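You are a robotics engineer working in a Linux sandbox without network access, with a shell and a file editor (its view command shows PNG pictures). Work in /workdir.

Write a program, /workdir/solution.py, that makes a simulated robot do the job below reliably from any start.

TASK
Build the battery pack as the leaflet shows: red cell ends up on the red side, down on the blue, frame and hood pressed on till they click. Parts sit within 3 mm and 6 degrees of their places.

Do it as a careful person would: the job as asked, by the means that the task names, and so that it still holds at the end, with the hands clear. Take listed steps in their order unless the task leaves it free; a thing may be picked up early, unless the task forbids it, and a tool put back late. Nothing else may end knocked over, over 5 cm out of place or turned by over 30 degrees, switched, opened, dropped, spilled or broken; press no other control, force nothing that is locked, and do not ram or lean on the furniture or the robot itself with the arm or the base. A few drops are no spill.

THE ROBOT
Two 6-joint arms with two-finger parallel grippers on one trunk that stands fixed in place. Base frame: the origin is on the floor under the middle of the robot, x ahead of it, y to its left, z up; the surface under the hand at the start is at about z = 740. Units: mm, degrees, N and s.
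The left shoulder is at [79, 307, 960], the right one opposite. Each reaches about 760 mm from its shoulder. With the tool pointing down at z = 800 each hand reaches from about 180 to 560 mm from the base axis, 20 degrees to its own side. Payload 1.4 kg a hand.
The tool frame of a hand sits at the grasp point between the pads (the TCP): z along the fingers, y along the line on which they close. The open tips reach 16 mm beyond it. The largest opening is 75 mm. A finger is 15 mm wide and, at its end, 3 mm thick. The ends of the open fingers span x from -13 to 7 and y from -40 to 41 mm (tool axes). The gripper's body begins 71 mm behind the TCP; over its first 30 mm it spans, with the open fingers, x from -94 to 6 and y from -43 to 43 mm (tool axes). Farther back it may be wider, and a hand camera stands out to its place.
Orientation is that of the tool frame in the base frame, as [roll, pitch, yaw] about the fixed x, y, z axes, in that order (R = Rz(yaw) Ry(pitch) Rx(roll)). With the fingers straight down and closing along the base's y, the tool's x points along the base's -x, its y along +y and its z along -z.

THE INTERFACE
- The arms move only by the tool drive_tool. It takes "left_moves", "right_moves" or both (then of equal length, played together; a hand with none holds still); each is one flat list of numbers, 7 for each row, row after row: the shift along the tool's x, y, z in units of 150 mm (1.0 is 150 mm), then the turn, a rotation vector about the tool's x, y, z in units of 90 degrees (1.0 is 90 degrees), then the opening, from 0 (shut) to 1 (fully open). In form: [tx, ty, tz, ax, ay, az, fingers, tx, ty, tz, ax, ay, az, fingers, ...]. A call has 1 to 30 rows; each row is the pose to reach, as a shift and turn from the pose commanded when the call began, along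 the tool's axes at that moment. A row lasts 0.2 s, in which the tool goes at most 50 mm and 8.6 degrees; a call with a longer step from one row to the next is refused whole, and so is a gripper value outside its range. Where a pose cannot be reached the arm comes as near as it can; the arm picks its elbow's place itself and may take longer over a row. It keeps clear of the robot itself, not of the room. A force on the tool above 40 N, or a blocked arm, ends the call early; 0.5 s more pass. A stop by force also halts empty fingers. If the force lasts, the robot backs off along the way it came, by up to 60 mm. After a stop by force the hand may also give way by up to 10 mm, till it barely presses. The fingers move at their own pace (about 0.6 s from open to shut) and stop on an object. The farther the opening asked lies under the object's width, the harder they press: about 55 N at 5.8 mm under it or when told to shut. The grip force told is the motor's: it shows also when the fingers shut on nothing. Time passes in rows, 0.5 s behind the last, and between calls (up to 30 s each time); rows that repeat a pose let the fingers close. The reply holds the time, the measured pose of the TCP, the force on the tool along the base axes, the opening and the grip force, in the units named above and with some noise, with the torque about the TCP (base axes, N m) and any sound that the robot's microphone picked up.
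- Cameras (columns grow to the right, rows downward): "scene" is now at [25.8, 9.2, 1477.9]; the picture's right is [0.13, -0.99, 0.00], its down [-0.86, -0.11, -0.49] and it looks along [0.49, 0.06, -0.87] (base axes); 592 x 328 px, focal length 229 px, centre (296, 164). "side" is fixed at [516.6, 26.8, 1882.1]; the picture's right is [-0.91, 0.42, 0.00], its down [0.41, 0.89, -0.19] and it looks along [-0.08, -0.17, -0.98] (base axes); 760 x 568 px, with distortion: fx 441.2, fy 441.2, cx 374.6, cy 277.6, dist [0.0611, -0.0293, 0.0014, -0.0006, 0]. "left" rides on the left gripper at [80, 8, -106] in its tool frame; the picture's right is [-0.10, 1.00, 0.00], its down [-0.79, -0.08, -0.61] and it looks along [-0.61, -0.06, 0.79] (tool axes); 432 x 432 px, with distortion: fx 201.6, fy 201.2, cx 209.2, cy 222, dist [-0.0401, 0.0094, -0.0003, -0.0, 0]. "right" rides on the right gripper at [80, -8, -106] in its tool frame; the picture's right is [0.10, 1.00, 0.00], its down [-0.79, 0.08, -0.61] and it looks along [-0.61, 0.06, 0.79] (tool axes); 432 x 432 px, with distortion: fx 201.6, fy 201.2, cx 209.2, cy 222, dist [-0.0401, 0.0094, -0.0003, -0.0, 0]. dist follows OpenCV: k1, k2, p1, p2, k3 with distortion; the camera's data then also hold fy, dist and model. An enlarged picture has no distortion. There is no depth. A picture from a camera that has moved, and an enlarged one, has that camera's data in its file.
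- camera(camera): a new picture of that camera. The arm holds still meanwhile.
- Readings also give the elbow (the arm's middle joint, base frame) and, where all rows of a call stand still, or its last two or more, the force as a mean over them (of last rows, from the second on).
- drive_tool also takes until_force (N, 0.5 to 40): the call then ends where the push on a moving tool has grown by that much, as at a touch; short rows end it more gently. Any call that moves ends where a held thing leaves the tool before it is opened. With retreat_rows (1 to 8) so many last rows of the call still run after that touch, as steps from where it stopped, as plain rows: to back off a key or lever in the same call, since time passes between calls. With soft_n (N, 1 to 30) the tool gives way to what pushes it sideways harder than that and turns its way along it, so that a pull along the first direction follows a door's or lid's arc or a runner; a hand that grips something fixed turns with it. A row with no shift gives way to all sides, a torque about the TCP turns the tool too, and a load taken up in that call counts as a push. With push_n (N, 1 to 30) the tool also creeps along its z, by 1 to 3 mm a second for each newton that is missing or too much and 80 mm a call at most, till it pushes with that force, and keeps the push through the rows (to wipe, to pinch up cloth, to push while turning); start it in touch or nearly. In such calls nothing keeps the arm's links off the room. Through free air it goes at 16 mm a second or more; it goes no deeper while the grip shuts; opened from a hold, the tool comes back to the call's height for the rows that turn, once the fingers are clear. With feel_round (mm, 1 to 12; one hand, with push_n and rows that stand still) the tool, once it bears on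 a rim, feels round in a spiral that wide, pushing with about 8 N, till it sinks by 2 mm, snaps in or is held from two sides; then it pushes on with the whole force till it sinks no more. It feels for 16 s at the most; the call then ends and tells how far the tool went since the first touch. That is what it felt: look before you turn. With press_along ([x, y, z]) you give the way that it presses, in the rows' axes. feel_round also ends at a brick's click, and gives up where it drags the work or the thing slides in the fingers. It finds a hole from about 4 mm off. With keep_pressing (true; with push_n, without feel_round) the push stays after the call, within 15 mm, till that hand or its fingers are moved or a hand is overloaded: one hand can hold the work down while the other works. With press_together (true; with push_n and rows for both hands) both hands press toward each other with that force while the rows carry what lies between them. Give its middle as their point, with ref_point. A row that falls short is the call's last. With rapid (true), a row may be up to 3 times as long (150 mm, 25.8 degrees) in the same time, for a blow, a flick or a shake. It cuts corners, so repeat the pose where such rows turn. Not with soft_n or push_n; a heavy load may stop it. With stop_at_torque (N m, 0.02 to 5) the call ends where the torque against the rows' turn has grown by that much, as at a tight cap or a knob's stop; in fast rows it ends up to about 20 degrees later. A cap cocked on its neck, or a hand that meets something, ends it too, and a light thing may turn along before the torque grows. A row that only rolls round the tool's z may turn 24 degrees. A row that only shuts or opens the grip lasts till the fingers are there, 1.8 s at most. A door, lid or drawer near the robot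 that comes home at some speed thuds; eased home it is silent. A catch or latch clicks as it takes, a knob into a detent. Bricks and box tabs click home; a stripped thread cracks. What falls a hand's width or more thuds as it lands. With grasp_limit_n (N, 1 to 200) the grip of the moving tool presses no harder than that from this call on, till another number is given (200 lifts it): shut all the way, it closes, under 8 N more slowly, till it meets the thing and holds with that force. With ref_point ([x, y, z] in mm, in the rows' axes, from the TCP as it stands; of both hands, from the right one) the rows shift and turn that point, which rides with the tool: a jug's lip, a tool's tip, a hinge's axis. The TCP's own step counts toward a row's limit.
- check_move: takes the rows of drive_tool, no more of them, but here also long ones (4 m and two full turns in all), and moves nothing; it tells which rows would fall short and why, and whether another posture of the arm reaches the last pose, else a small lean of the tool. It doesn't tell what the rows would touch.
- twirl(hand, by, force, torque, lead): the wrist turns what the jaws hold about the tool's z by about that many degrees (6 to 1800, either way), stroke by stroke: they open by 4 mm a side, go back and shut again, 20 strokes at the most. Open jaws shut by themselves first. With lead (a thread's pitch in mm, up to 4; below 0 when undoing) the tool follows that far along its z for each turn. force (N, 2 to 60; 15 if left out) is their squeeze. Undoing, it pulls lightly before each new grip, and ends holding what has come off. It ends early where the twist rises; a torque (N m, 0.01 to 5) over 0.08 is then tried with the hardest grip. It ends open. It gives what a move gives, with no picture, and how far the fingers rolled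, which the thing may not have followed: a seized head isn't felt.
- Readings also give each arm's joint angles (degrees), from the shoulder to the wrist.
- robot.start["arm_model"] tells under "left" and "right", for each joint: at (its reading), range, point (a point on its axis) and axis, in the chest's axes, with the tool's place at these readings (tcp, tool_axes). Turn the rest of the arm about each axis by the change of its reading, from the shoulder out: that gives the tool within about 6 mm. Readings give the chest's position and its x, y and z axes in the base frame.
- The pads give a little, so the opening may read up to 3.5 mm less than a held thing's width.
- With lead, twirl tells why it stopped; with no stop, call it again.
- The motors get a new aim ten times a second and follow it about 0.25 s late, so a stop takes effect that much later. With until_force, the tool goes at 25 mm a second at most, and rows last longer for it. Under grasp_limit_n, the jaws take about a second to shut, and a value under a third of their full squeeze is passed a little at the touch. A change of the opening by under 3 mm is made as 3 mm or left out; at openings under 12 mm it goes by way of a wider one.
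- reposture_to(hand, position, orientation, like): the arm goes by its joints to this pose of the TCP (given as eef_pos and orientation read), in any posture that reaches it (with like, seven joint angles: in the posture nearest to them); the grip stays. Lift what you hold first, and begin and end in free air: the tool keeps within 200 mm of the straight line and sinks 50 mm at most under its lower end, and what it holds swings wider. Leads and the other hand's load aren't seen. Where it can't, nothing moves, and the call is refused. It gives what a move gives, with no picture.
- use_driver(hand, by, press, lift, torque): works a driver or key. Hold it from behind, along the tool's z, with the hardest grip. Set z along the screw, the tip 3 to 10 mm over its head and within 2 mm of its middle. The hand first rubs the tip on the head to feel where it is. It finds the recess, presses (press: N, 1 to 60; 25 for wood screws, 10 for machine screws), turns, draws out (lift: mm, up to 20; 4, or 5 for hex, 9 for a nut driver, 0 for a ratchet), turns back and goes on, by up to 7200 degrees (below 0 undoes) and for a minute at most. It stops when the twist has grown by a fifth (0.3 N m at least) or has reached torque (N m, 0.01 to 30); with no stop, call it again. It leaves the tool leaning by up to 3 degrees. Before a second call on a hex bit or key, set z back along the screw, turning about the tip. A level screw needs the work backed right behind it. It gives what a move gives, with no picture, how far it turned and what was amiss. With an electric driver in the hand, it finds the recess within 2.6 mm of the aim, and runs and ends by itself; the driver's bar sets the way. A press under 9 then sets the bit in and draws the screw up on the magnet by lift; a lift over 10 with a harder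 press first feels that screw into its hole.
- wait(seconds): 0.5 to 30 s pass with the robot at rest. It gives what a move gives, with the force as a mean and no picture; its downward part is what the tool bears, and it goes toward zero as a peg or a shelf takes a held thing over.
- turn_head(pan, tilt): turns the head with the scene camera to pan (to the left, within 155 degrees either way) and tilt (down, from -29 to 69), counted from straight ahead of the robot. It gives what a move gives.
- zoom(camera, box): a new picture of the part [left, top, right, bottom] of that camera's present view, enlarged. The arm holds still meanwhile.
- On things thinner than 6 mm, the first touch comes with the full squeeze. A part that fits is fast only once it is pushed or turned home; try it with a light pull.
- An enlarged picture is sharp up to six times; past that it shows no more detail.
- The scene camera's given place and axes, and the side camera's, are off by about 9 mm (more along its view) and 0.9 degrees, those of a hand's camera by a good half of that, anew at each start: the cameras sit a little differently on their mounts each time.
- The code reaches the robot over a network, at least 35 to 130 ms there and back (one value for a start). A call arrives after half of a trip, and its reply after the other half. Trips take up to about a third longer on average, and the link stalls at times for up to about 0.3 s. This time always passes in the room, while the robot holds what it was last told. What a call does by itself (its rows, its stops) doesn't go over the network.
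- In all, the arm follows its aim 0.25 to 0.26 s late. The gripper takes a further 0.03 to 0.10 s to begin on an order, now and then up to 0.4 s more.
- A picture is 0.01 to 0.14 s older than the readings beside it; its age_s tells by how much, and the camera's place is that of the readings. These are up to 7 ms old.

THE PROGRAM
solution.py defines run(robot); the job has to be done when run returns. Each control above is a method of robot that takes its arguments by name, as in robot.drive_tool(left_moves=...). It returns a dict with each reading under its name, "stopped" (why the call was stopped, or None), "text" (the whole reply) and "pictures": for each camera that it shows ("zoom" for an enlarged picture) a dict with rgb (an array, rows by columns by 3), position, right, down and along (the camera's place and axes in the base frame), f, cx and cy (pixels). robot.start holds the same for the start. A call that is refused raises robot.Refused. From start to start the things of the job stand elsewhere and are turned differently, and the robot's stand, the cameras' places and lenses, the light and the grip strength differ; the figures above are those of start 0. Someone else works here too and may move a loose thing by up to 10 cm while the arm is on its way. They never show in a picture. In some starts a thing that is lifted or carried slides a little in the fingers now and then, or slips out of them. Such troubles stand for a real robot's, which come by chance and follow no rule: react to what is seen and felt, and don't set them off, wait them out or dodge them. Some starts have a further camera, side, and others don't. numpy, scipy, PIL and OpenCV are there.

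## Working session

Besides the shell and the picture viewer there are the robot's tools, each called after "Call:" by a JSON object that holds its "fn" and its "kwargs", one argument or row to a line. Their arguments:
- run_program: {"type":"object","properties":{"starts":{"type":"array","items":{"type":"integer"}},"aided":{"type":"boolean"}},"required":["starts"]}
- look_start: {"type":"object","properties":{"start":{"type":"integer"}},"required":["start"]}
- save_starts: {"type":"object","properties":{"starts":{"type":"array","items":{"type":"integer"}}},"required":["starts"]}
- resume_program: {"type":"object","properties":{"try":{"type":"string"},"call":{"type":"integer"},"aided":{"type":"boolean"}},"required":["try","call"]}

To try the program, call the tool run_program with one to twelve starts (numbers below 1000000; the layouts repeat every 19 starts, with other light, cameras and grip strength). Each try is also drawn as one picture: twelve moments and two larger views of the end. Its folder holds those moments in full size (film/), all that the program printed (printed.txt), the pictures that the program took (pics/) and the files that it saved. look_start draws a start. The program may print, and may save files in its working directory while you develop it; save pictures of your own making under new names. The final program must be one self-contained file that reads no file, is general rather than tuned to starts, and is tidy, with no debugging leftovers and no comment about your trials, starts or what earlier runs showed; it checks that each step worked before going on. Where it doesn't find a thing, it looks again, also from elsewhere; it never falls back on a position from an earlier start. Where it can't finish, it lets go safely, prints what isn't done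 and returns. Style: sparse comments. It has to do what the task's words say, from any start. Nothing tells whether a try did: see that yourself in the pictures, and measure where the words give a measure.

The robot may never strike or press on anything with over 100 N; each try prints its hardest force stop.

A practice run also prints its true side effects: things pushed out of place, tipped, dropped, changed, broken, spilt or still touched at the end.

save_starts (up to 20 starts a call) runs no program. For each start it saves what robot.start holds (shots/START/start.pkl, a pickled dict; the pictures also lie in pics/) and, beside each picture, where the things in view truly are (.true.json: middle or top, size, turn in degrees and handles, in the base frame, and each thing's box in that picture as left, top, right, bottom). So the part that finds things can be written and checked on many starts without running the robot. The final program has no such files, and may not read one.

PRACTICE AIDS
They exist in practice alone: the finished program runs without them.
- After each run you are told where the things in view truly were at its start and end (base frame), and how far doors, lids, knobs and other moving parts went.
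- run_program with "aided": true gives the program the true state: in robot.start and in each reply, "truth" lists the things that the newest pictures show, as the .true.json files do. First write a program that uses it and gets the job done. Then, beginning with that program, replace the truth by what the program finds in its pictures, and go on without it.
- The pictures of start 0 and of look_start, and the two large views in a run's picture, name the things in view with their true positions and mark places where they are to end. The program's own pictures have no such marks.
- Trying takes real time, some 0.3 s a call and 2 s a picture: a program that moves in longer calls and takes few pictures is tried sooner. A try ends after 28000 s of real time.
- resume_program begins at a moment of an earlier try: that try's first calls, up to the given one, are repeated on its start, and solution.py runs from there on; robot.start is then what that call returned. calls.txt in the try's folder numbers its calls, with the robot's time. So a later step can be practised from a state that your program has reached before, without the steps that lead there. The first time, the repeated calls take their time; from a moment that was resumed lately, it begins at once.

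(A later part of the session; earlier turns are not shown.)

```bash
cd /workdir && cat parts.py survey.py
```

```text
from vis import *  #dev

# Part frames: x across, y along, z up from the underside. The pack's frame lies on the bench, blue side at +x.
POCKETS = [(x, y) for x in (-13, 13) for y in (-26, 0, 26)]
PINS = [(x, y) for x in (-13, 13) for y in (-44, 44)]
STUD = 24.
CELLS, BARS, FLAT = ('plus', 'minus'), ('red', 'blue'), ('frame', 'red', 'blue', 'board')


def circle(x, y, r, zs, n=12):
    return np.array([(x + r * np.cos(a), y + r * np.sin(a), z) for z in zs for a in np.arange(n) * 2 * np.pi / n])


def border(x, y, z):
    return np.r_[grid((-x, x), np.linspace(-y, y, 9), z), grid(np.linspace(-x, x, 5), (-y, y), z)]


def base_shape():
    s = Shape()
    s.box(-54.1, 54.1, -84.2, 84.2, 0, 10, 't', 6)
    s.box(-34.9, -28.5, -56, 56, 14.2, 33.8)
    s.box(28.5, 34.9, -56, 56, 14.2, 33.8, 'tv')
    s.box(-28.5, 28.5, -55, 55, 10, 33, '')
    s.box(-28.4, 28.4, -50, 50, 33.8, 43.7, 'tv')
    for x, y in POCKETS:
        s.ring(x, y, 43.7, 10.9, 18)
    for k in (-1, 1):
        s.rod(0, 13 * k, 5, 43.7, 71)
        s.ring(0, 13 * k, 72, 4.4, 10)
        s.line((-43.5, 64.5 * k, 19.5), (43.5, 64.5 * k, 19.5), 6)
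        s.box(-43.5, 43.5, 57 * k, 64.5 * k, 10, 19.5, '')
        for j in (-1, 1):
            s.box(36 * k, 43.5 * k, 16 * j, 64.5 * j, 10, 19.5, '')
            s.box(39 * k, 49 * k, 69 * j, 79 * j, 10, 14, '')
            s.line((43.5 * k, 16 * j, 19.5), (43.5 * k, 64.5 * j, 19.5), 6)
    s.paint('black', .5, grid(range(-24, 25, 8), range(-45, 46, 9), 44))
    s.paint('red', .5, grid((-34, -31), range(-52, 53, 8), 33.8))
    s.paint('red', -.3, border(47, 70, 12))
    return s


def cell_shape(red_up):
    s = Shape()
    red, plain, way = (70, 0, 1) if red_up else (0, 70, -1)
    s.rod(0, 0, 10.55, 1, 69)
    for z, r, n in ((.1, 9.9, 24), (0, 8.7, 16), (55.7, 10.55, 28), (63.9, 10.55, 28), (69.9, 9.8, 24), (70, 4.6, 10)):
        s.ring(0, 0, plain + way * z, r, n)
    body, cap = circle(0, 0, 8, plain + way * np.arange(12, 48, 5)), circle(0, 0, 9, [red - 3 * way])
    s.paint('green', .7 if red_up else 1., body, body * (1, 1, 0) / 8)
    s.paint('green', -.2, circle(0, 0, 5, [plain]), (0, 0, -way))
    s.paint('red', -.7, circle(0, 0, 7.5, [plain]), (0, 0, -way))
    if red_up:
        s.paint('red', .3, cap, cap * (1, 1, 0) / 9)
        s.paint('red', .2, circle(0, 0, 7.5, [red]))
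    return s


def lying_cell_colours():
    s, sides = Shape(), np.array([(-.77, -.64, 0), (-1, 0, 0), (-.77, .64, 0)])
    for colour, weight, zs in (('green', .5, range(4, 53, 6)), ('white', .2, (58, 61)), ('red', .3, (66, 68))):
        s.paint(colour, weight, [10.3 * side + (0, 0, z) for z in zs for side in sides], np.tile(sides, (len(zs), 1)))
    s.paint('green', -.25, grid(0, (-19, 19), range(4, 70, 9)), (-1, 0, 0))
    s.paint('green', -.3, grid(0, 0, (-22, -15, 85, 92)), (-1, 0, 0))
    return s


def frame_shape():
    s = Shape()
    s.box(-28.5, 28.5, -50, 50, 0, 12)
    for x, y in POCKETS:
        s.ring(x, y, 12, 12.3, 20)
    for x, y in PINS:
        s.rod(x, y, 2, 12, 18)
        s.ring(x, y, 19, 1.2, 6)
    s.paint('white', 1, np.r_[border(26, 47, 12), grid(0, (-40, -13, 13, 40), 12)])
    s.paint('white', -.5, border(39, 60, 6))
    s.paint('white', -.5, [(x, y, 6) for x, y in POCKETS])
    return s


def bar_shape(colour, r):
    s = Shape()
    s.box(-10, 10, -49.5, 49.5, 0, 8)
    s.rect(-4.1, 4.1, -35.6, 35.6, 8)
    for y in (-44, 44):
        s.ring(0, y, 8, 2.9, 10)
    s.rod(0, STUD, r, 8, 26.5)
    s.ring(0, STUD, 28, r - 1.5, 14)
    s.ring(0, STUD, 26.5, r, 14)
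    s.paint(colour, 1, border(7.5, 47, 8))
    s.paint(colour, -.7, border(18, 58, 4))
    s.paint('yellow', .15, [(0, STUD, z) for z in (16, 20, 24, 28)])
    return s


def fallen_bar_colours(colour, up):
    s, ys = Shape(), np.linspace(-46, 46, 11)
    s.paint(colour, .9, np.r_[grid(10 * up, ys, 4), grid(6.5 * up, ys, (0, 8))], (up, 0, 0))
    s.paint(colour, -.7, np.r_[grid(0, ys, (-15, 23)), grid(5 * up, (-58, 58), 4)], (up, 0, 0))
    s.paint('yellow', .25, grid(2 * up, STUD, (18, 22, 26)), (up, 0, 0))
    return s


def board_shape():
    s = Shape()
    s.box(-24, 24, -36, 36, 0, 3)
    s.box(-10.9, 10.9, -6.8, 6.8, 3, 18.8, gap=2)
    s.rect(-8, 8, -4, 4, 18.8, 2)
    for x, y, r, colour in ((-13, STUD, 7.5, 'red'), (13, -STUD, 6, 'blue')):
        s.ring(x, y, 3, r, 16)
        s.ring(x, y, 3, r + 2.9, 20)
        s.paint(colour, .2, circle(x, y, r + 1.5, [3]))
    s.paint('green', .7, border(22, 34, 3))
    s.paint('green', -.6, border(30, 42, 2))
    s.paint('white', .1, border(9.5, 5.5, 18.8))
    return s


def handle_shape():
    s = Shape()
    s.box(-5.3, 5.3, -21.8, 21.8, 83, 99, gap=2)
    return s


def hood_shape():
    s = handle_shape()
    s.box(-32.5, 32.5, -54, 54, 0, 83, gap=3)
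    for k in (-1, 1):
        s.paint('clear', .4, grid(31 * k, np.linspace(-50, 50, 7), np.linspace(4, 79, 5)), (k, 0, 0))
        s.paint('clear', .2, grid(np.linspace(-29, 29, 5), 52 * k, np.linspace(4, 79, 5)), (0, k, 0))
    s.paint('black', .2, grid(0, range(-16, 17, 4), 98))
    s.paint('black', -.2, grid(0, range(-16, 17, 4), -15), (0, 0, -1))
    return s


def holder_shape():
    s = Shape()
    s.box(-50, 50, -75, 75, 0, 22, gap=4)
    s.paint('yellow', 1, np.r_[border(47, 72, 22), border(8, 65, 22)])
    s.paint('yellow', -.7, border(66, 90, 11))
    return s


def finger_section(z):
    """Back edge (x) and thickness of a finger at this z of the tool."""
    return np.interp(z, (-60, -18.7, 16), (-72, -36.8, -5.2)), np.interp(z, (-60, -31.7, -11.4, 16), (25, 15.8, 7.5, 2.9))


def finger_outline(width):
    s = Shape()
    flank = [(5.4, 3.06, 14.5), (5.6, 7.48, -11.35), (5.8, 15.78, -31.66)]
    inner = [(4.2, 3.95, -36.66), (7.1, .18, 3.34), (5.3, 0, 16), (-5.2, 0, 16), (-17.2, 0, 3.34), (-36.8, 1.25, -18.66)]
    for k in (-1, 1):
        for chain, gap in ((flank, 2), (inner, 2.5), ([(5.3, 0, 16), (5.3, 2, 16)], .4)):
            chain = (np.array(chain) + (0, width / 2, 0)) * (1, k, 1)
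            for a, b in zip(chain, chain[1:]):
                s.line(a, b, gap)
    return s


def gripper_shape(width, whole=False):
    s = Shape()
    s.box(-94, 8, -60, 60, -100, -58, '')
    if whole:
        s.box(-90, 2, -46, 46, -260, -100, '')
        s.box(0, 105, -28, 28, -128, -84, '')
    levels = (16.5, 12, 7, 1, -6, -13, -21, -30, -40, -50, -60)
    for z1, z0 in zip(levels, levels[1:]):
        back, thick = finger_section(z0)
        for k in (-1, 1):
            s.box(back, 7, k * width / 2, k * (width / 2 + thick), z0, z1, '')
    return s


SHAPES = dict(base=base_shape(), plus=cell_shape(True), minus=cell_shape(False), frame=frame_shape(),
              red=bar_shape('red', 6), blue=bar_shape('blue', 4.5), board=board_shape(), hood=hood_shape(),
              holder=holder_shape())
HANDLE = handle_shape()
NAMES = dict(plus='cell with its red end up', minus='cell with its red end down', frame='frame', red='red bus bar',
             blue='blue bus bar', board='circuit board', hood='hood')
SEATS = ([('minus', shift(13, y, 14)) for y in (0, -26, 26)] + [('plus', shift(-13, y, 14)) for y in (0, -26, 26)] +
         [('frame', shift(0, 0, 72)), ('blue', pose(rz(180), (13, 0, 84))), ('red', shift(-13, 0, 84)),
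          ('board', shift(0, 0, 92)), ('hood', shift(0, 0, 34))])
UPRIGHT, CELL_LYING, HOOD_LYING = pose(), pose(ry(90), (-35, 0, 10.5)), pose(ry(90), (-41.5, 0, 32.5))
HOOD_ON_END, HOOD_ON_HANDLE = pose(rx(90), (0, 41.5, 54)), pose(ry(149.5), (-21, 0, 88))
BAR_FALLEN = {up: pose(ry(-90 * up), (4 * up, 0, 10)) for up in (-1, 1)}
LOWEST = {kind: CELL_LYING if kind in CELLS else HOOD_LYING if kind == 'hood' else UPRIGHT for kind in NAMES}


def symmetries(kind):
    return np.array([pose(rz(a)) for a in range(0, 360, 10 if kind in CELLS else 180 if kind in ('frame', 'hood') else 360)])


def underside(kind, T):
    """Height of a part's lowest point at this pose."""
    shape = SHAPES[kind]
    points = [grid(*box.T) for box in shape.boxes] + [circle(x, y, r, zs) for x, y, r, *zs in shape.rods]
    return apply(T, np.vstack(points))[:, 2].min()


def askew(kind, T):
    """Whether a part at this pose rests on none of its sides."""
    up = np.abs(T[2, :3])
    return max(norm(up[:2]) * (kind in CELLS), *up) < np.cos(7 * DEG)


def propped_up(kind):
    """Ways to lie with one side or corner raised on something."""
    turns = [twist(np.r_[0, 0, 0, rz(a) @ (angle, 0, 0)]) @ LOWEST[kind] for angle in (15, 32) for a in range(0, 360, 45)]
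    return [shift(0, 0, -underside(kind, T)) @ T for T in turns if askew(kind, T)]


class Thing:
    def __init__(self, kind, T, shape=None):
        self.kind, self.T, self.shape = kind, T, shape or SHAPES[kind]
        self.rough = T  # where the head camera saw it; None once a hand camera has
        self.middle = np.mean(self.shape.bounds(), 0)

    @property
    def centre(self):
        return apply(self.T, self.middle)

    def is_like(self, other):
        return self.kind == other.kind and norm(self.centre - other.centre) < 15 and self.T[:3, 2] @ other.T[:3, 2] > .9

    def reversed(self):
        """The same cell, taken for one of the other row."""
        return Thing(CELLS[self.kind == CELLS[0]], self.T @ pose(rx(180), (0, 0, 70)))
from parts import *  #dev


def stitch(full, tiles):
    """One large picture from enlarged parts of the head camera's view."""
    f = tiles[0]['f']
    k = f / full['f']
    size = tuple(np.round(np.array(full['rgb'].shape[1::-1]) * k).astype(int))
    coarse = cv2.resize(full['rgb'], size, interpolation=cv2.INTER_LINEAR).astype(np.float32)
    out, cx, cy = coarse.copy(), full['cx'] * k, full['cy'] * k
    for tile in tiles:
        s = f / tile['f']
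        M = np.array([[s, 0, cx - tile['cx'] * s], [0, s, cy - tile['cy'] * s]])
        part = cv2.warpAffine(tile['rgb'].astype(np.float32), M, size, borderValue=(-1e4,) * 3)
        ok = part[..., 0] >= 0
        out[ok] = part[ok] * np.median((coarse[ok] + 1) / (part[ok] + 1), axis=0)
    return dict(full, rgb=np.clip(out, 0, 255).astype(np.uint8), f=f, cx=cx, cy=cy)


def spread_out(spots, yaws, rest):
    poses = np.tile([pose(rz(a), (0, 0, TABLE)) @ rest for a in yaws], (len(spots), 1, 1, 1))
    poses[..., :2, 3] += np.asarray(spots)[:, None]
    return poses.reshape(-1, 4, 4)


def leeway(kind, T):
    """Spread of a pose that may slide and turn on the bench, in the thing's own axes."""
    up = np.abs(T[2, :3]) > .7
    return np.full(6, 6.) if askew(kind, T) else np.r_[np.where(up, .3, 6), np.where(up, 6, .3)]


def family(kind):
    return 'cell' if kind in CELLS else kind


class Survey:
    """What one picture shows on the bench."""
    STEP = 4.
    # kind, way of resting, colour, height of that colour, size, turns to try, least score, colours if not the shape's
    SOUGHT = [('holder', UPRIGHT, 'yellow', 22, 90, range(0, 180, 4), .55),
              ('frame', UPRIGHT, 'white', 12, 60, range(0, 180, 4), .5),
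              ('board', UPRIGHT, 'green', 3, 50, range(0, 360, 6), .45),
              ('red', UPRIGHT, 'red', 8, 50, range(0, 360, 4), .55),
              ('blue', UPRIGHT, 'blue', 8, 50, range(0, 360, 4), .55),
              ('hood', HOOD_LYING, 'clear', 32, 70, range(0, 360, 10), .5),
              ('hood', UPRIGHT, 'clear', 42, 70, range(0, 180, 10), .5),
              ('hood', HOOD_ON_END, 'clear', 54, 70, range(0, 360, 10), .5),
              ('hood', HOOD_ON_HANDLE, 'clear', 52, 70, range(0, 360, 10), .5),
              ('plus', UPRIGHT, 'green', 30, 20, [0], .55),
              ('minus', UPRIGHT, 'green', 45, 20, [0], .5),
              ('plus', CELL_LYING, 'green', 12, 30, range(0, 360, 10), .55, lying_cell_colours())]
    SOUGHT += [(kind, rest, kind, 16, 40, range(0, 360, 4), .55, fallen_bar_colours(kind, up))
               for kind in BARS for up, rest in BAR_FALLEN.items()]

    def __init__(self, view, bench=None):
        self.view, self.eye = view, inv(view.cam)
        xs, ys = np.arange(130, 900, self.STEP), np.arange(-800, 820, self.STEP)
        self.xy = grid(xs, ys, 0)[:, :2].reshape(len(xs), -1, 2)
        middle = (np.abs(self.xy - (400, 0)) < (170, 400)).all(2) & (self.plan(view.level, 0) > 0)
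        self.maps = view.colours(np.median(self.plan(view.img, 0)[middle], axis=0))
        self.bench = bench
        if bench is None:
            self.find_bench()

    def find_bench(self):
        bare = cv2.morphologyEx((self.plan(self.maps['bench'], 0) > .5).astype(np.uint8), cv2.MORPH_OPEN, np.ones((5, 5)))
        label = cv2.connectedComponents(bare, connectivity=4)[1]
        largest = label == np.bincount(label[label > 0]).argmax()
        self.walls = self.find_leaflet() + self.find_bins()
        hull = cv2.convexHull(cv2.findNonZero(largest.astype(np.uint8)))
        self.bench = cv2.fillConvexPoly(np.zeros_like(bare), hull, 1) > 0
        for wall in self.walls:
            self.bench &= ~self.covered(wall, 0)

    def plan(self, img, z):
        """The picture as a plan of the level z over the bench."""
        uv = self.view.pixel(apply(self.eye, np.dstack([self.xy, np.full(self.xy.shape[:2], TABLE + z)])))
        return (self.view.sample(img, uv).T * self.view.inside(uv, 0).T).T

    def covered(self, thing, z):
        X = np.c_[self.xy.reshape(-1, 2), np.full(self.xy[..., 0].size, TABLE + z)]
        eye = self.view.cam[:3, 3]
        beyond = eye + (X - eye) * (eye[2] - TABLE + 9) / (eye[2] - TABLE - z)
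        back = inv(thing.T)
        return thing.shape.hides(apply(back, eye), apply(back, beyond), 2).reshape(self.xy.shape[:2])

    def blobs(self, colour, least):
        mask = cv2.morphologyEx((self.plan(self.maps[colour], 0) > .4).astype(np.uint8), cv2.MORPH_CLOSE, np.ones((3, 3)))
        n, label, stats, _ = cv2.connectedComponentsWithStats(mask)
        return [self.xy[label == i] for i in range(1, n) if stats[i, 4] * self.STEP ** 2 > least]

    def find_leaflet(self):
        found = [b for b in self.blobs('white', 7000) if b[:, 0].max() > 880 and abs(b[:, 1].mean()) < 450]
        if not found:
            return []
        blob = max(found, key=len)
        foot = np.array([(blob[blob[:, 1] == y, 0].min(), y) for y in np.unique(blob[:, 1])])
        slope, x0 = max(((s, x - s * y) for s in np.arange(-.3, .3, .01) for x, y in foot[::6]),
                        key=lambda line: (np.abs(foot[:, 0] - line[0] * foot[:, 1] - line[1]) < 5).sum())
        ys = foot[np.abs(foot[:, 0] - slope * foot[:, 1] - x0) < 7, 1]
        middle, half = (ys.min() + ys.max()) / 2, max(np.ptp(ys) / 2, 420 - np.ptp(ys) / 2) + 4
        s = Shape()
        s.box(0, 200, -half, half, -10, 300, '')
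        return [Thing('wall', pose(rz(-np.arctan(slope) / DEG) @ ry(24), (x0 + slope * middle, middle, TABLE)), s)]

    def find_bins(self):
        walls = []
        for side in (-1, 1):
            found = [b for b in self.blobs('blue', 4000) if side * b[:, 1].mean() > 250]
            if found:
                blob = np.vstack(found)
                x, y = np.percentile(blob[:, 0], .5) - 4, side * (np.percentile(side * blob[:, 1], 1) - 4)
                s = Shape()
                for back, top in ((0, 85), (20, 175), (120, 240)):
                    s.box(0, 500, side * back, side * 350, 0, top, '')
                walls.append(Thing('wall', shift(x, y, TABLE), s))
        return walls

    def search(self, taken, kind, rest, colour, height, size, yaws, least, colours=None):
        """The best places for one way that a part can rest, each with its score."""
        colours, k = colours or SHAPES[kind], int(size / self.STEP) | 1
        level = self.plan(self.maps[colour], height)
        dense = cv2.blur(level, (k, k)) * self.bench * (cv2.blur(level, (31, 31)) < (.4 if kind in CELLS else 2))
        for other in taken:
            if other.kind not in ('holder', 'hood') or other.kind == kind:
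                dense = dense * ~self.covered(Thing(other.kind, other.T, other.shape.above(20 * (other.kind == 'base'))), height)
        peak = (dense > .08) & (dense > (.35 if kind in CELLS else .75) * cv2.dilate(dense, np.ones((k, k))))
        spots = self.xy[peak][np.argsort(-dense[peak])[:1500]]
        if not len(spots):
            return []
        poses, found = spread_out(spots, yaws, rest), []
        score = np.concatenate([painted(self.view, self.maps, colours, self.eye @ poses[i:i + 4000])
                                for i in range(0, len(poses), 4000)])
        spots, turn = np.repeat(spots, len(yaws), 0), np.arange(len(score)) % len(yaws)
        for _ in range(12 if kind in CELLS else 1):
            if score.max() < least:
                break
            near = norm(spots - spots[score.argmax()]) < size * .7
            for sector in [turn // 3 == j for j in range(len(yaws) // 3)] if kind == 'hood' else [True]:
                T = poses[np.where(near & sector, score, -1).argmax()]
                found.append(self.fit(kind, T, colours))
                found += [self.fit(kind, perch, colours, bonus) for perch, bonus in self.perches(Thing(kind, T), taken)]
            score[near] = -1
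        tipped = askew(kind, rest)
        return [(score - .05 * tipped, thing) for score, thing in found if askew(kind, thing.T) == tipped]

    def perches(self, thing, supports):
        """Where else along its line of sight a thing may rest: on the holder, the hood or the base's plate."""
        ray = self.view.cam[:3, 3] - thing.centre
        for support in supports:
            top = 10 if support.kind == 'base' else apply(support.T, support.shape.corners())[:, 2].max() - TABLE
            pocket = support.kind == 'holder' and thing.kind in CELLS and lean(thing.T) < 45
            step = ray * (4 if pocket else top) / ray[2]
            under = apply(inv(support.T), np.r_[(thing.centre + step)[:2], TABLE + top - 1])
            if support.kind in ('holder', 'hood', 'base') and support.shape.distance(under) <= 0:
                yield shift(*step) @ thing.T, .1 * (support.kind != 'hood')

    def fit(self, kind, rest, colours, bonus=0):
        shape = SHAPES[kind]

        def lowered(T):
            """Moved along the line of sight to the level that it was sought at."""
            ray = apply(T, np.mean(shape.bounds(), 0))
            return shift(*ray * (underside(kind, rest) - underside(kind, self.view.cam @ T)) / (self.view.cam[2, :3] @ ray)) @ T
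        T = lowered(slide(self.view, shape, [self.eye @ rest], 14 if kind == 'hood' else 6))
        T, quality, _ = refine(self.view, shape, T, leeway(kind, rest), reach=(6, 4, 3))
        T = lowered(T)
        thing = Thing(kind, self.view.cam @ T)
        thing.note = (quality, painted(self.view, self.maps, colours, T[None])[0])  #dev
        score = quality + min(1, painted(self.view, self.maps, colours, T[None])[0]) + bonus
        return score * (quality > (.45 if kind in CELLS else .25)), thing

    def find_base(self):
        found = self.search([], 'base', UPRIGHT, 'black', 44, 60, range(-180, 180, 6), .6)
        return found[0][1] if found and found[0][0] > 1 else None

    def find_parts(self, kinds, taken, refuted=(), fallen=None, least=1.1):
        """The listed things, as far as they are seen beside the base and the others taken; a fallen kind may lie propped up."""
        self.all = []  #dev
        found, sought = [], list(self.SOUGHT)
        for kind, rest, colour, height, *more in self.SOUGHT:
            if family(kind) == family(fallen) and rest is LOWEST[kind]:
                sought += [(kind, tipped, colour, height + 10, *more) for tipped in propped_up(kind)]
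        for group in ({'holder'}, {'hood'}, {'cell', *FLAT}):
            wanted, chosen = [family(kind) for kind in kinds if family(kind) in group], []
            candidates = [(score - .15 * sum(thing.is_like(t) for t in refuted), thing)
                          for how in sought if family(how[0]) in wanted for score, thing in self.search(taken + found, *how)]
            self.all += candidates  #dev
            for score, thing in sorted(candidates, key=lambda c: -c[0]):
                needed = max(least - .12 * (thing.kind == 'hood'), 1.2 * (thing.kind in CELLS))
                claimed = ((np.abs(apply(inv(taken[0].T), thing.centre)[:2]) < (36, 60)).all() or
                           any(family(t.kind) == family(thing.kind) and norm(t.centre - thing.centre) < 19 for t in taken) or
                           any(self.overlap(thing, rival) for rival in chosen))
                if score > needed and family(thing.kind) in wanted and not claimed:
                    wanted.remove(family(thing.kind))
                    chosen.append(thing)
            found += chosen
        return found

    def overlap(self, thing, other):
        back, eye = inv(other.T), self.view.cam[:3, 3]
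        return other.shape.hides(apply(back, eye), apply(back, [eye + (thing.centre - eye) * 1.2]), 0)[0]
```

```bash
cd /workdir && cat eyes.py; cat tw.py tt.py thd.py
```

```text
from arm import *  #dev

PARK = np.array([85, -10, 80, 75, 0, 0.])
# What the filter estimates: each arm's bias, the places of the base and of a loose thing, and the seat of a part in the fingers.
BIAS, BASE, LOOSE, HOLD = np.arange(18).reshape(2, 9), np.arange(18, 21), np.arange(21, 24), np.arange(24, 30)


def bias_doubt():
    """Covariance of an arm's bias. Hand down in front of the shoulder, the readings are right to some millimetres."""
    spread = np.diag([.7, 1.2, 1.2, 3.5, 2, 3, 4, 4, 2.5])
    spread[6:] -= jacobian(np.array([0, 25, 75, 80, 0, 0.]))[:3] @ spread[:6]
    return spread @ spread.T


def tipping(pivot, axis, angle):
    """Covariance of a pose that may be tipped by about that angle about an axis through the pivot."""
    way = np.r_[np.cross(pivot, axis) * DEG, axis] * angle
    return np.outer(way, way)


class Workplace(Planner):
    """Keeps the planner's knowledge up to date from the cameras."""

    def __init__(self, robot):
        super().__init__()
        self.robot, self.arms = robot, [Arm(robot, 'left'), Arm(robot, 'right')]
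        self.todo, self.seating, self.refuted, self.setbacks = list(SEATS), None, [], 0
        self.pairs, self.sighted, self.bench_map = {}, False, None
        self.doubt = block_diag(bias_doubt(), bias_doubt(), np.diag(np.r_[20, 20, 2, np.zeros(9)] ** 2))

    def other(self, arm):
        return self.arms[arm is self.arms[0]]

    def travel(self, arm, goal, opening=None):
        self.park(self.other(arm))
        self.move(arm, goal, opening)

    def beside(self, arm, plan, *args):
        """Plan for one arm with the other one's hand in the way."""
        other = self.other(arm)
        self.hands = [] if other.parked else [Thing('hand', other.tcp, gripper_shape(other.width, True))]
        self.hands += [Thing(other.held.kind, other.tcp @ inv(other.hold))] if other.held else []
        result, self.hands = plan(arm, *args), []
        return result

    def move(self, arm, goal, opening=None):
        for _ in range(2):
            if arm.unsure:
                arm.jump(arm.q)
            path = self.beside(arm, self.path, goal)
            if path is None:
                raise Trouble('there is no clear way for the %s arm' % arm.name)
            arm.sweep(path, opening)
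            if not arm.unsure:
                return

    def park(self, arm):
        if not arm.parked:
            q = PARK * (arm.side, 1, 1, 1, 1, 1)
            if self.base:
                self.move(arm, fk(arm.foot, q))
            else:
                arm.jump(q)
            arm.parked = True

    def head_view(self, pan, tilt):
        self.robot.turn_head(pan=pan, tilt=tilt)
        full = self.robot.camera(camera='scene')['pictures']['scene']
        view = View(full)
        uv = view.pixel(apply(inv(view.cam), grid((160, 870), (-660, 730), (TABLE, TABLE + 75))))
        lo, hi, size = np.maximum(uv.min(0), 0), np.minimum(uv.max(0), view.size), view.size * view.f / 800
        count = np.ceil((hi - lo - 6) / (size - 6)).astype(int)
        corners = grid(*(np.linspace(lo[i], hi[i] - size[i], count[i]) for i in (0, 1)), 0)[:, :2]
        tiles = [self.robot.zoom(camera='scene', box=np.r_[c, c + size].tolist())['pictures']['zoom'] for c in corners]
        pickle.dump((full, tiles), open('survey%d.pkl' % len(glob.glob('survey*')), 'wb'))  #dev
        log('  truth', len(glob.glob('survey*')) - 1, truths(self.robot.camera(camera='scene')))  #dev
        return View(stitch(full, tiles))

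    def survey(self):
        """Find the base and all parts that are not yet in the pack."""
        for arm in self.arms:
            self.park(arm)
            self.distrust(arm)
        kinds, best = [kind for kind, _ in self.todo] + ['holder'], []
        for pan, tilt in ((0, 55), (20, 62), (-20, 48)):
            survey = Survey(self.head_view(pan, tilt))
            if not self.base:
                self.base = survey.find_base()
                if not self.base:
                    continue
                self.walls, self.bench_map = survey.walls, survey.bench
                self.bench = cv2.convexHull(survey.xy[survey.bench].astype(np.float32))
            back = self.base.rough @ inv(self.base.T)
            pack = [Thing(t.kind, back @ t.T, t.shape) for t in [self.base] + self.placed]
            best = max(best, survey.find_parts(kinds, pack, self.refuted, kinds[0] if self.setbacks else None), key=len)
            if len(best) >= len(kinds) - bool(self.seating):
                break
        self.loose = best
        if HIDE: self.loose = [t for t in best if t.kind not in HIDE]  #dev
        self.share_cells()
        if self.base:
            self.align()
        log('survey', [(t.kind, np.round(t.centre).astype(int).tolist(), int(lean(t.T))) for t in self.loose])  #dev

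    def share_cells(self):
        """The cells are all alike: one that lies, or stands the wrong way up, goes to the row that lacks one."""
        lacking, spare = [kind for kind, _ in self.todo if kind in CELLS], []
        for cell in [t for t in self.loose if t.kind in CELLS]:
            if cell.kind in lacking and lean(cell.T) < 45:
                lacking.remove(cell.kind)
            else:
                spare.append(cell)
        for cell, kind in zip(spare, lacking):
            if cell.kind != kind:
                self.loose[self.loose.index(cell)] = cell.reversed()

    def missing(self, kind):
        """Whether the bench shows fewer parts of this sort than the pack still needs."""
        return sum(family(t.kind) == family(kind) for t in self.loose) < sum(family(k) == family(kind) for k, _ in self.todo)

    def search_by_hand(self, kind):
        """Look over the bench with the hand cameras for a part that the head camera does not show."""
        self.refuted = []
        for arm in self.arms:
            for azimuth in (-40 * arm.side, 10 * arm.side):
                if self.missing(kind):
                    self.travel(arm, pose(tool(azimuth, 0), arm.origin + rz(azimuth) @ (350, 0, -10)), 75)
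                    survey = Survey(arm.wide_view(), self.bench_map)
                    for thing in survey.find_parts([kind], [self.base] + self.placed + self.loose + self.walls, (), kind, 1.45):
                        thing.rough = None
                        self.loose.append(thing)
                        log('  found by hand', thing.kind, thing.centre, lean(thing.T), thing.note)  #dev
                    self.share_cells()

    def align(self):
        """Correct what the head camera saw by what the hand cameras have seen since."""
        self.pairs['base'] = (self.base.rough[:2, 3], self.base.T[:2, 3])
        head, hand = np.moveaxis(list(self.pairs.values()), 1, 0)

        def kernel(a, b):
            return 25 ** 2 + (a - head[0]) @ (b - head[0]).T * .02 ** 2
        weights = np.linalg.solve(kernel(head, head) + 9 * np.eye(len(head)), hand - head)
        for thing in self.loose + self.walls:
            if thing.rough is not None:
                thing.T = shift(*(kernel(thing.rough[None, :2, 3], head) @ weights)[0], 0) @ thing.rough

    def occluders(self, arm, view, thing):
        eye, far = inv(view.cam), norm(thing.centre - view.cam[:3, 3]) + 80
        out = [(t.shape, eye @ t.T) for t in [self.base] + self.placed + self.loose
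               if t is not thing and norm(t.centre - view.cam[:3, 3]) < far]
        return out + [(gripper_shape(each.width, each is not arm), eye @ each.tcp) for each in self.arms
                      if each is arm or not each.parked]

    @staticmethod
    def frame_points(things, margin):
        corners = np.vstack([apply(t.T, t.shape.corners() * ((.65, .7, 1) if t.kind == 'base' else 1)) for t in things])
        return (corners[:, None] + margin * np.r_[np.eye(3), -np.eye(3)]).reshape(-1, 3)

    def find(self, arm, view, thing, doubt, choices):
        """Fit a thing that lies within doubt mm of a pose in one of these lists; gives its pose in the camera's frame."""
        others, eye = self.occluders(arm, view, thing), inv(view.cam)
        middle = apply(eye, thing.centre)
        way, pixels, fits = middle / norm(middle), view.f / norm(middle), []
        spread = np.r_[[max(doubt, 3)] * 3, [2.5 if doubt > 5 or thing is arm.held else 1.5] * 3]

        def best_with(T, reach):
            """Fits are weighed by their number of edges, lest a pose win that hides most of them."""
            fit = refine(view, thing.shape, T, spread, others, reach)
            fits.append(((fit[1] - .42) * (len(visible(view, thing.shape, fit[0], others)[0]) if fit[1] > .42 else 1), fit))
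            return max(fits, key=lambda c: c[0])[1]
        for poses in choices:
            poses = [eye @ T for T in poses]
            if doubt > 5:
                rolls = (0, -3, 3) if doubt > 15 else (0,)
                poses = [shift(*way * d) @ twist(np.r_[0, 0, 0, way * roll]) @ T for T in poses for roll in rolls
                         for d in np.linspace(-doubt, doubt, 5 if doubt > 15 else 3) * .7]
            best = best_with(slide(view, thing.shape, poses, doubt * pixels, others), (9, 6, 4, 3) if doubt > 5 else (6, 4, 3))
            if best[1] > .66:
                return best
        for step in np.r_[np.eye(3), -np.eye(3)] * 7 if doubt > 5 else ():
            best = best_with(best[0] @ shift(*step), (6, 4, 3))
        return best

    def holder(self, thing):
        return next((arm for arm in self.arms if arm.held is thing), None)

    def swung(self, thing):
        """Lists of poses to try for a thing: as it is known, then turned ever farther about the fingers or on the bench."""
        arm = self.holder(thing)
        pivot = apply(arm.tcp, (0, 0, 11)) if arm else thing.centre

        def turned(axis, angles):
            return [shift(*pivot) @ twist(np.r_[0, 0, 0, axis * a]) @ shift(*-pivot) @ thing.T for a in angles]
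        choices = [[thing.T]] + ([[arm.tcp @ inv(arm.hop.grip)]] if arm else [])
        if thing.kind != 'base' and (thing.kind not in CELLS or not arm and lean(thing.T) > 30):
            choices += [turned(thing.T[:3, 2] if arm else np.eye(3)[2], (a, -a)) for a in (6, 12, 18, 24)]
        if arm:
            choices += [turned(arm.tcp[:3, 1], (a, -a)) for a in (7, 14, 22, 30)]
        return choices

    def find_handle(self, arm, hood):
        """From afar the hood's two ends look alike: turn it about if the handle shows at the other one."""
        view = arm.look(self.frame_points([hood], 25))
        seen = self.find(arm, view, hood, 18, self.swung(hood))[0]
        turn = shift(0, 0, 41.5) @ twist(np.r_[0, 0, 0, 180 * hood.T[2, :3]]) @ shift(0, 0, -41.5)
        others = self.occluders(arm, view, hood)
        shown = [refine(view, HANDLE, T, (2, 2, 2, .3, .3, .3), others + [(hood.shape, T)], (5, 3))[1] or .52
                 for T in (seen, seen @ turn)]
        log('  handle', snap('handle', view, [(hood.shape, seen)]), shown)  #dev
        if shown[1] > shown[0] + .08:
            hood.T = hood.T @ turn
            hood.rough = None if hood.rough is None else hood.rough @ turn

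    def carry_on(self):
        for arm in self.arms:
            if arm.held:
                arm.held.T = arm.tcp @ inv(arm.hold)

    def observe(self, arm, things, doubt):
        """Take a picture of these things, which lie within doubt mm of their known places; tells which were seen."""
        self.carry_on()
        view = arm.look(self.frame_points(things, max(doubt, 4)))
        self.carry_on()
        return [self.locate(arm, view, thing, doubt if thing is things[0] else min(doubt, 6)) for thing in things]

    def locate(self, arm, view, thing, doubt):
        seen, quality, information = self.find(arm, view, thing, doubt, self.swung(thing)[:None if doubt > 5 else 1])
        n = snap(thing.kind, view, [(thing.shape, seen, self.occluders(arm, view, thing))])  #dev
        log('  see', n, arm.name[0], thing.kind, 'q', quality, 'moved', untwist(inv(thing.T) @ view.cam @ seen))  #dev
        rough = thing.rough
        if quality < (.6 if thing.kind in CELLS else .42 if thing.kind == 'hood' else .5):
            return False
        place, sharp, tipped = view.cam @ seen, quality > .66, askew(thing.kind, thing.T)
        if (sharp or tipped) and thing in self.loose and not self.holder(thing):
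            propped = tipped or apply(place, thing.middle)[2] - thing.centre[2] > 9 or lean(place @ inv(thing.T)) > 10
            if propped or not self.learn(arm, thing, seen, information, 25):
                log('  PROPPED')  #dev
                thing.T, thing.rough = place, None
                return True
        elif not self.learn(arm, thing, seen, information):
            if not (sharp and thing is self.base and doubt > 5):
                return False
            self.distrust(arm, bias_doubt())
            if not self.learn(arm, thing, seen, information):
                return False
        view.cam = arm.tcp @ arm.mount
        self.carry_on()
        log('      offset', arm.bias, 'at', thing.T[:3, 3], 'left', untwist(inv(thing.T) @ view.cam @ seen), level=2)  #dev
        if thing is self.base and quality > .62:
            arm.trusted, self.sighted = arm.bias, True
        if thing is not self.base and rough is not None:
            if norm(thing.T[:2, 3] - rough[:2, 3] - self.base.T[:2, 3] + self.base.rough[:2, 3]) < 25:
                self.pairs[len(self.pairs)] = (rough[:2, 3], thing.T[:2, 3])
            thing.rough = None
        self.align()
        return True

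    def distrust(self, arm, more=0):
        """Fall back on the bias that the last good look at the base gave."""
        slots = BIAS[self.arms.index(arm)]
        log('  distrust', arm.name, arm.bias - arm.trusted, np.any(more))  #dev
        self.doubt[np.ix_(slots, slots)] += np.diag(arm.bias - arm.trusted) ** 2 + more
        arm.bias = arm.trusted

    def forget(self, slots, spread):
        self.doubt[slots], self.doubt[:, slots] = 0, 0
        self.doubt[slots, slots] = np.square(spread)

    @staticmethod
    def edge_on(thing, eye):
        """Seen nearly edge on, a flat part may seem tipped about its near edge; gives the covariance of that."""
        x, _, z = thing.shape.boxes[0][1]
        return tipping((x * np.sign(eye[0]), 0, z), (0, 1, 0), 7 * ramp((eye[2] - z) / norm(eye[:2]), .5, .25))

    @staticmethod
    def wobble(thing):
        """Covariance of how a loose thing rests; a cell may lean in the holder, and a bar on its side may seem rolled."""
        pivot, angle = ((0, 0, 62), 2.5) if thing.kind in CELLS and lean(thing.T) < 30 else (thing.middle, .5)
        up, roll = np.r_[thing.T[2, :3], 0, 0, 0], tipping(pivot, (0, 1, 0), 4 * (thing.kind in BARS and lean(thing.T) > 60))
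        return sum(tipping(pivot, axis, angle) for axis in thing.T[:2, :3]) + np.outer(up, up) * .5 ** 2 + roll

    def learn(self, arm, thing, seen, information, gate=60):
        """Kalman step from the pose of a thing in the arm's camera."""
        holder = self.holder(thing)
        self.forget(LOOSE, (50, 50, 30))
        for each, joints in zip(self.arms, BIAS[:, :6]):
            moved, each.seen_at = np.abs(each.q - each.seen_at), each.q
            self.doubt[joints, joints] += .03 ** 2
            if moved.max() > .03:
                self.doubt[joints, joints] += (.05 + np.minimum(moved, .5) * (.3, .1, .1, .15, .2, .2)) ** 2
                self.doubt[joints, joints] += min(.005 * norm(moved), .35) ** 2
                self.doubt[HOLD, HOLD] += np.square([.3, .15, .3, .5, .8, .5]) * bool(each.held)

        def tcp(each, x):
            more = x[BIAS[self.arms.index(each)]]
            return fk(each.foot + more[6:], each.q + each.offset + more[:6])

        def slid(T, x):
            return pose(rz(x[2]), T[:3, 3] + (x[0], x[1], 0)) @ pose(T[:3, :3])

        def hold(x):
            return holder.hold @ shift(0, 0, 11) @ twist(x[HOLD]) @ shift(0, 0, -11)

        def miss(x):
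            place = tcp(holder, x) @ inv(hold(x)) if holder else slid(thing.T, x[BASE if thing is self.base else LOOSE])
            return untwist(inv(place) @ tcp(arm, x) @ arm.mount @ seen)
        unit = np.eye(len(self.doubt))
        error = miss(unit[0] * 0)
        J = np.array([miss(step) - error for step in unit * .01]).T * 100
        ray = np.r_[inv(seen)[:3, 3] - thing.middle, 0, 0, 0]
        noise = np.linalg.inv(information) + np.diag([.15, .15, .15, .2, .2, .2]) ** 2 + np.outer(ray, ray) * .005 ** 2
        if holder is arm and thing.kind in FLAT:
            noise += self.edge_on(thing, inv(seen)[:3, 3])
        elif holder is arm and thing.kind == 'hood':
            noise += np.diag([1, .3, 3, .5, .5, 2.5]) ** 2  # its walls' inner edges show through
        elif not holder and thing is not self.base:
            noise += self.wobble(thing)
        S = np.linalg.inv(J @ self.doubt @ J.T + noise)
        if holder and error @ S @ error > 25:
            log('  SLIP', error @ S @ error)  #dev
            self.forget(HOLD, (8, 1, 8, 1.5, 15, 1.5) if thing.kind == 'hood' else (8, 2, 8, 8, 15, 8))
            S = np.linalg.inv(J @ self.doubt @ J.T + noise)
        log('      chi', error @ S @ error, level=2)  #dev
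        if error @ S @ error > gate:
            log('  GATE', error @ S @ error)  #dev
            return False
        gain = self.doubt @ J.T @ S
        x, keep = -gain @ error, unit - gain @ J
        self.doubt = keep @ self.doubt @ keep.T + gain @ noise @ gain.T
        if thing is not self.base and not holder:
            thing.T = slid(thing.T, x[LOOSE])
        if holder:
            holder.hold = hold(x)
        for each, slots in zip(self.arms, BIAS):
            each.bias = each.bias + x[slots]
        before, self.base.T = self.base.T, slid(self.base.T, x[BASE])
        for part in self.placed:
            part.T = self.base.T @ inv(before) @ part.T
        return True

    def calibrate(self, arm):
        """Find the camera's mount from the fingers, then the joint offsets from views of the base."""
        for x, y, z in ((290, 310, 190), (270, 200, 200), (300, 380, 210)):
            if not arm.calibrated:
                self.travel(arm, pose(tool(0, -12), (x, y * arm.side, TABLE + z)), 55)
                arm.find_mount()
        seen = 0
        for how in ((0, 15, 0), (-25, 30, 25), (25, 30, -25), (0, 35, 0), (10, 5, 0)):
            T = self.overlook(arm, self.base.centre, *how)
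            if seen < 3 and T is not None:
                self.travel(arm, T)
                seen += self.observe(arm, [self.base], 20 if seen else 45)[0]
        if not arm.calibrated:
            raise Trouble('the %s camera does not see its fingers' % arm.name)
from th import *
import inspect
for s in map(int,sys.argv[1:]):
    P,t=hw(s);seat=SEATS[-1][1]
    for k in range(4):
        h=P.plan(t,seat)
        if not h: print(s,'FAIL');break
        arm=h.arm
        park=arm.tcp;arm.tcp=shift(0,0,LIFT)@h.source@h.grip
        arm.width=arm.opening=h.width;arm.held=t;arm.hold=drooped(h.grip) if h.tow else h.grip
        goal=(P.base.T@shift(0,0,82)@inv(P.base.T) if h.final else shift(0,0,LIFT))@h.target@h.grip
        qs=P.path(arm,goal);Ts=np.array([fk(arm.foot,q) for q in qs]);low=[underside('hood',T@inv(arm.hold))-740 for T in Ts]
        print(s,arm.name,'tow' if h.tow else 'final' if h.final else 'stage',np.round(t.centre[:2]),'->',np.round(apply(h.target,t.middle)[:2]),'q',np.round(qs[0]),np.round(qs[-1]),'cost %.0f'%h.cost,'n',len(qs),'low',np.round(low[::max(1,len(qs)//8)]).astype(int))
        arm.held=None;arm.tcp=park;t.T=h.target
        if h.final: break
# tt.py SEED N : fallen hoods (on handle / on end / upright)
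from tp import *
rng=np.random.default_rng(int(sys.argv[1]))
for n in range(int(sys.argv[2])):
    L=int(rng.integers(19));P=world(L);t=[t for t in P.loose if t.kind=='hood'][0]
    P.loose=[u for u in P.loose if u is t or u.kind=='holder']
    for kind,seat in SEATS[:10]: P.placed.append(Thing(kind,P.base.T@seat))
    how=n%3;rest=(HOOD_ON_HANDLE,HOOD_ON_END,UPRIGHT)[how]
    while 1:
        t.T=pose(rz(rng.uniform(0,360)),(rng.uniform(330,640),rng.uniform(-450,100),740))@rest
        if min(u.shape.distance(apply(inv(u.T),t.centre)) for u,_ in P.obstacles(t))>70: break
    txt='';seat=SEATS[-1][1];xy=t.centre[:2].round();t0=time.time()
    for j in range(6):
        if lean(t.T)>120:
            r=P.toppling(t)
            if not r: txt+='FAIL';break
            txt+='TOPPLE%s way %.0f '%(ik(r[0].foot,r[1])[0].round(),norm(r[2]));t.T=t.T@inv(rest)@shift(-48,0,0)@HOOD_LYING;continue
        for depth,P.daring in ((0,0),(2,0),(2,3.5)):
            h=P.plan(t,seat,depth)
            if h: break
        if not h: txt+='FAIL';break
        txt+=f'{h.arm.name}w{h.width:.0f}({h.cost:.0f}){"!"*int(P.daring>0)} ';t.T=h.target;P.daring=0
        if h.final: break
    print(L,['handle','end','up'][how],xy,txt,'%.0fs'%(time.time()-t0),flush=True)
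# thd.py files... : hood candidates by way of resting
from survey import *
from dev import *
for fn in sys.argv[1:]:
    S=Survey(View(stitch(*pickle.load(open(fn,'rb'))[:2])));b=S.find_base();t0=time.time()
    found=S.find_parts(['hood','holder'],[b] if b else [])
    best={}
    for s,t in S.all:
        if t.kind=='hood':
            k='up' if lean(t.T)<20 else 'TIP' if lean(t.T)>120 else 'ly' if abs(t.T[2,0])>.7 else 'end'
            best[k]=max(best.get(k,(0,0,0)),(s,*t.note))
    h=[t for t in found if t.kind=='hood']
    print(fn[5:-4],'%.0fs'%(time.time()-t0),[(np.round(t.centre).astype(int).tolist(),int(lean(t.T))) for t in h],' '.join('%s %.2f(%.2f)'%(k,v[0],v[1]) for k,v in best.items()),flush=True)
```

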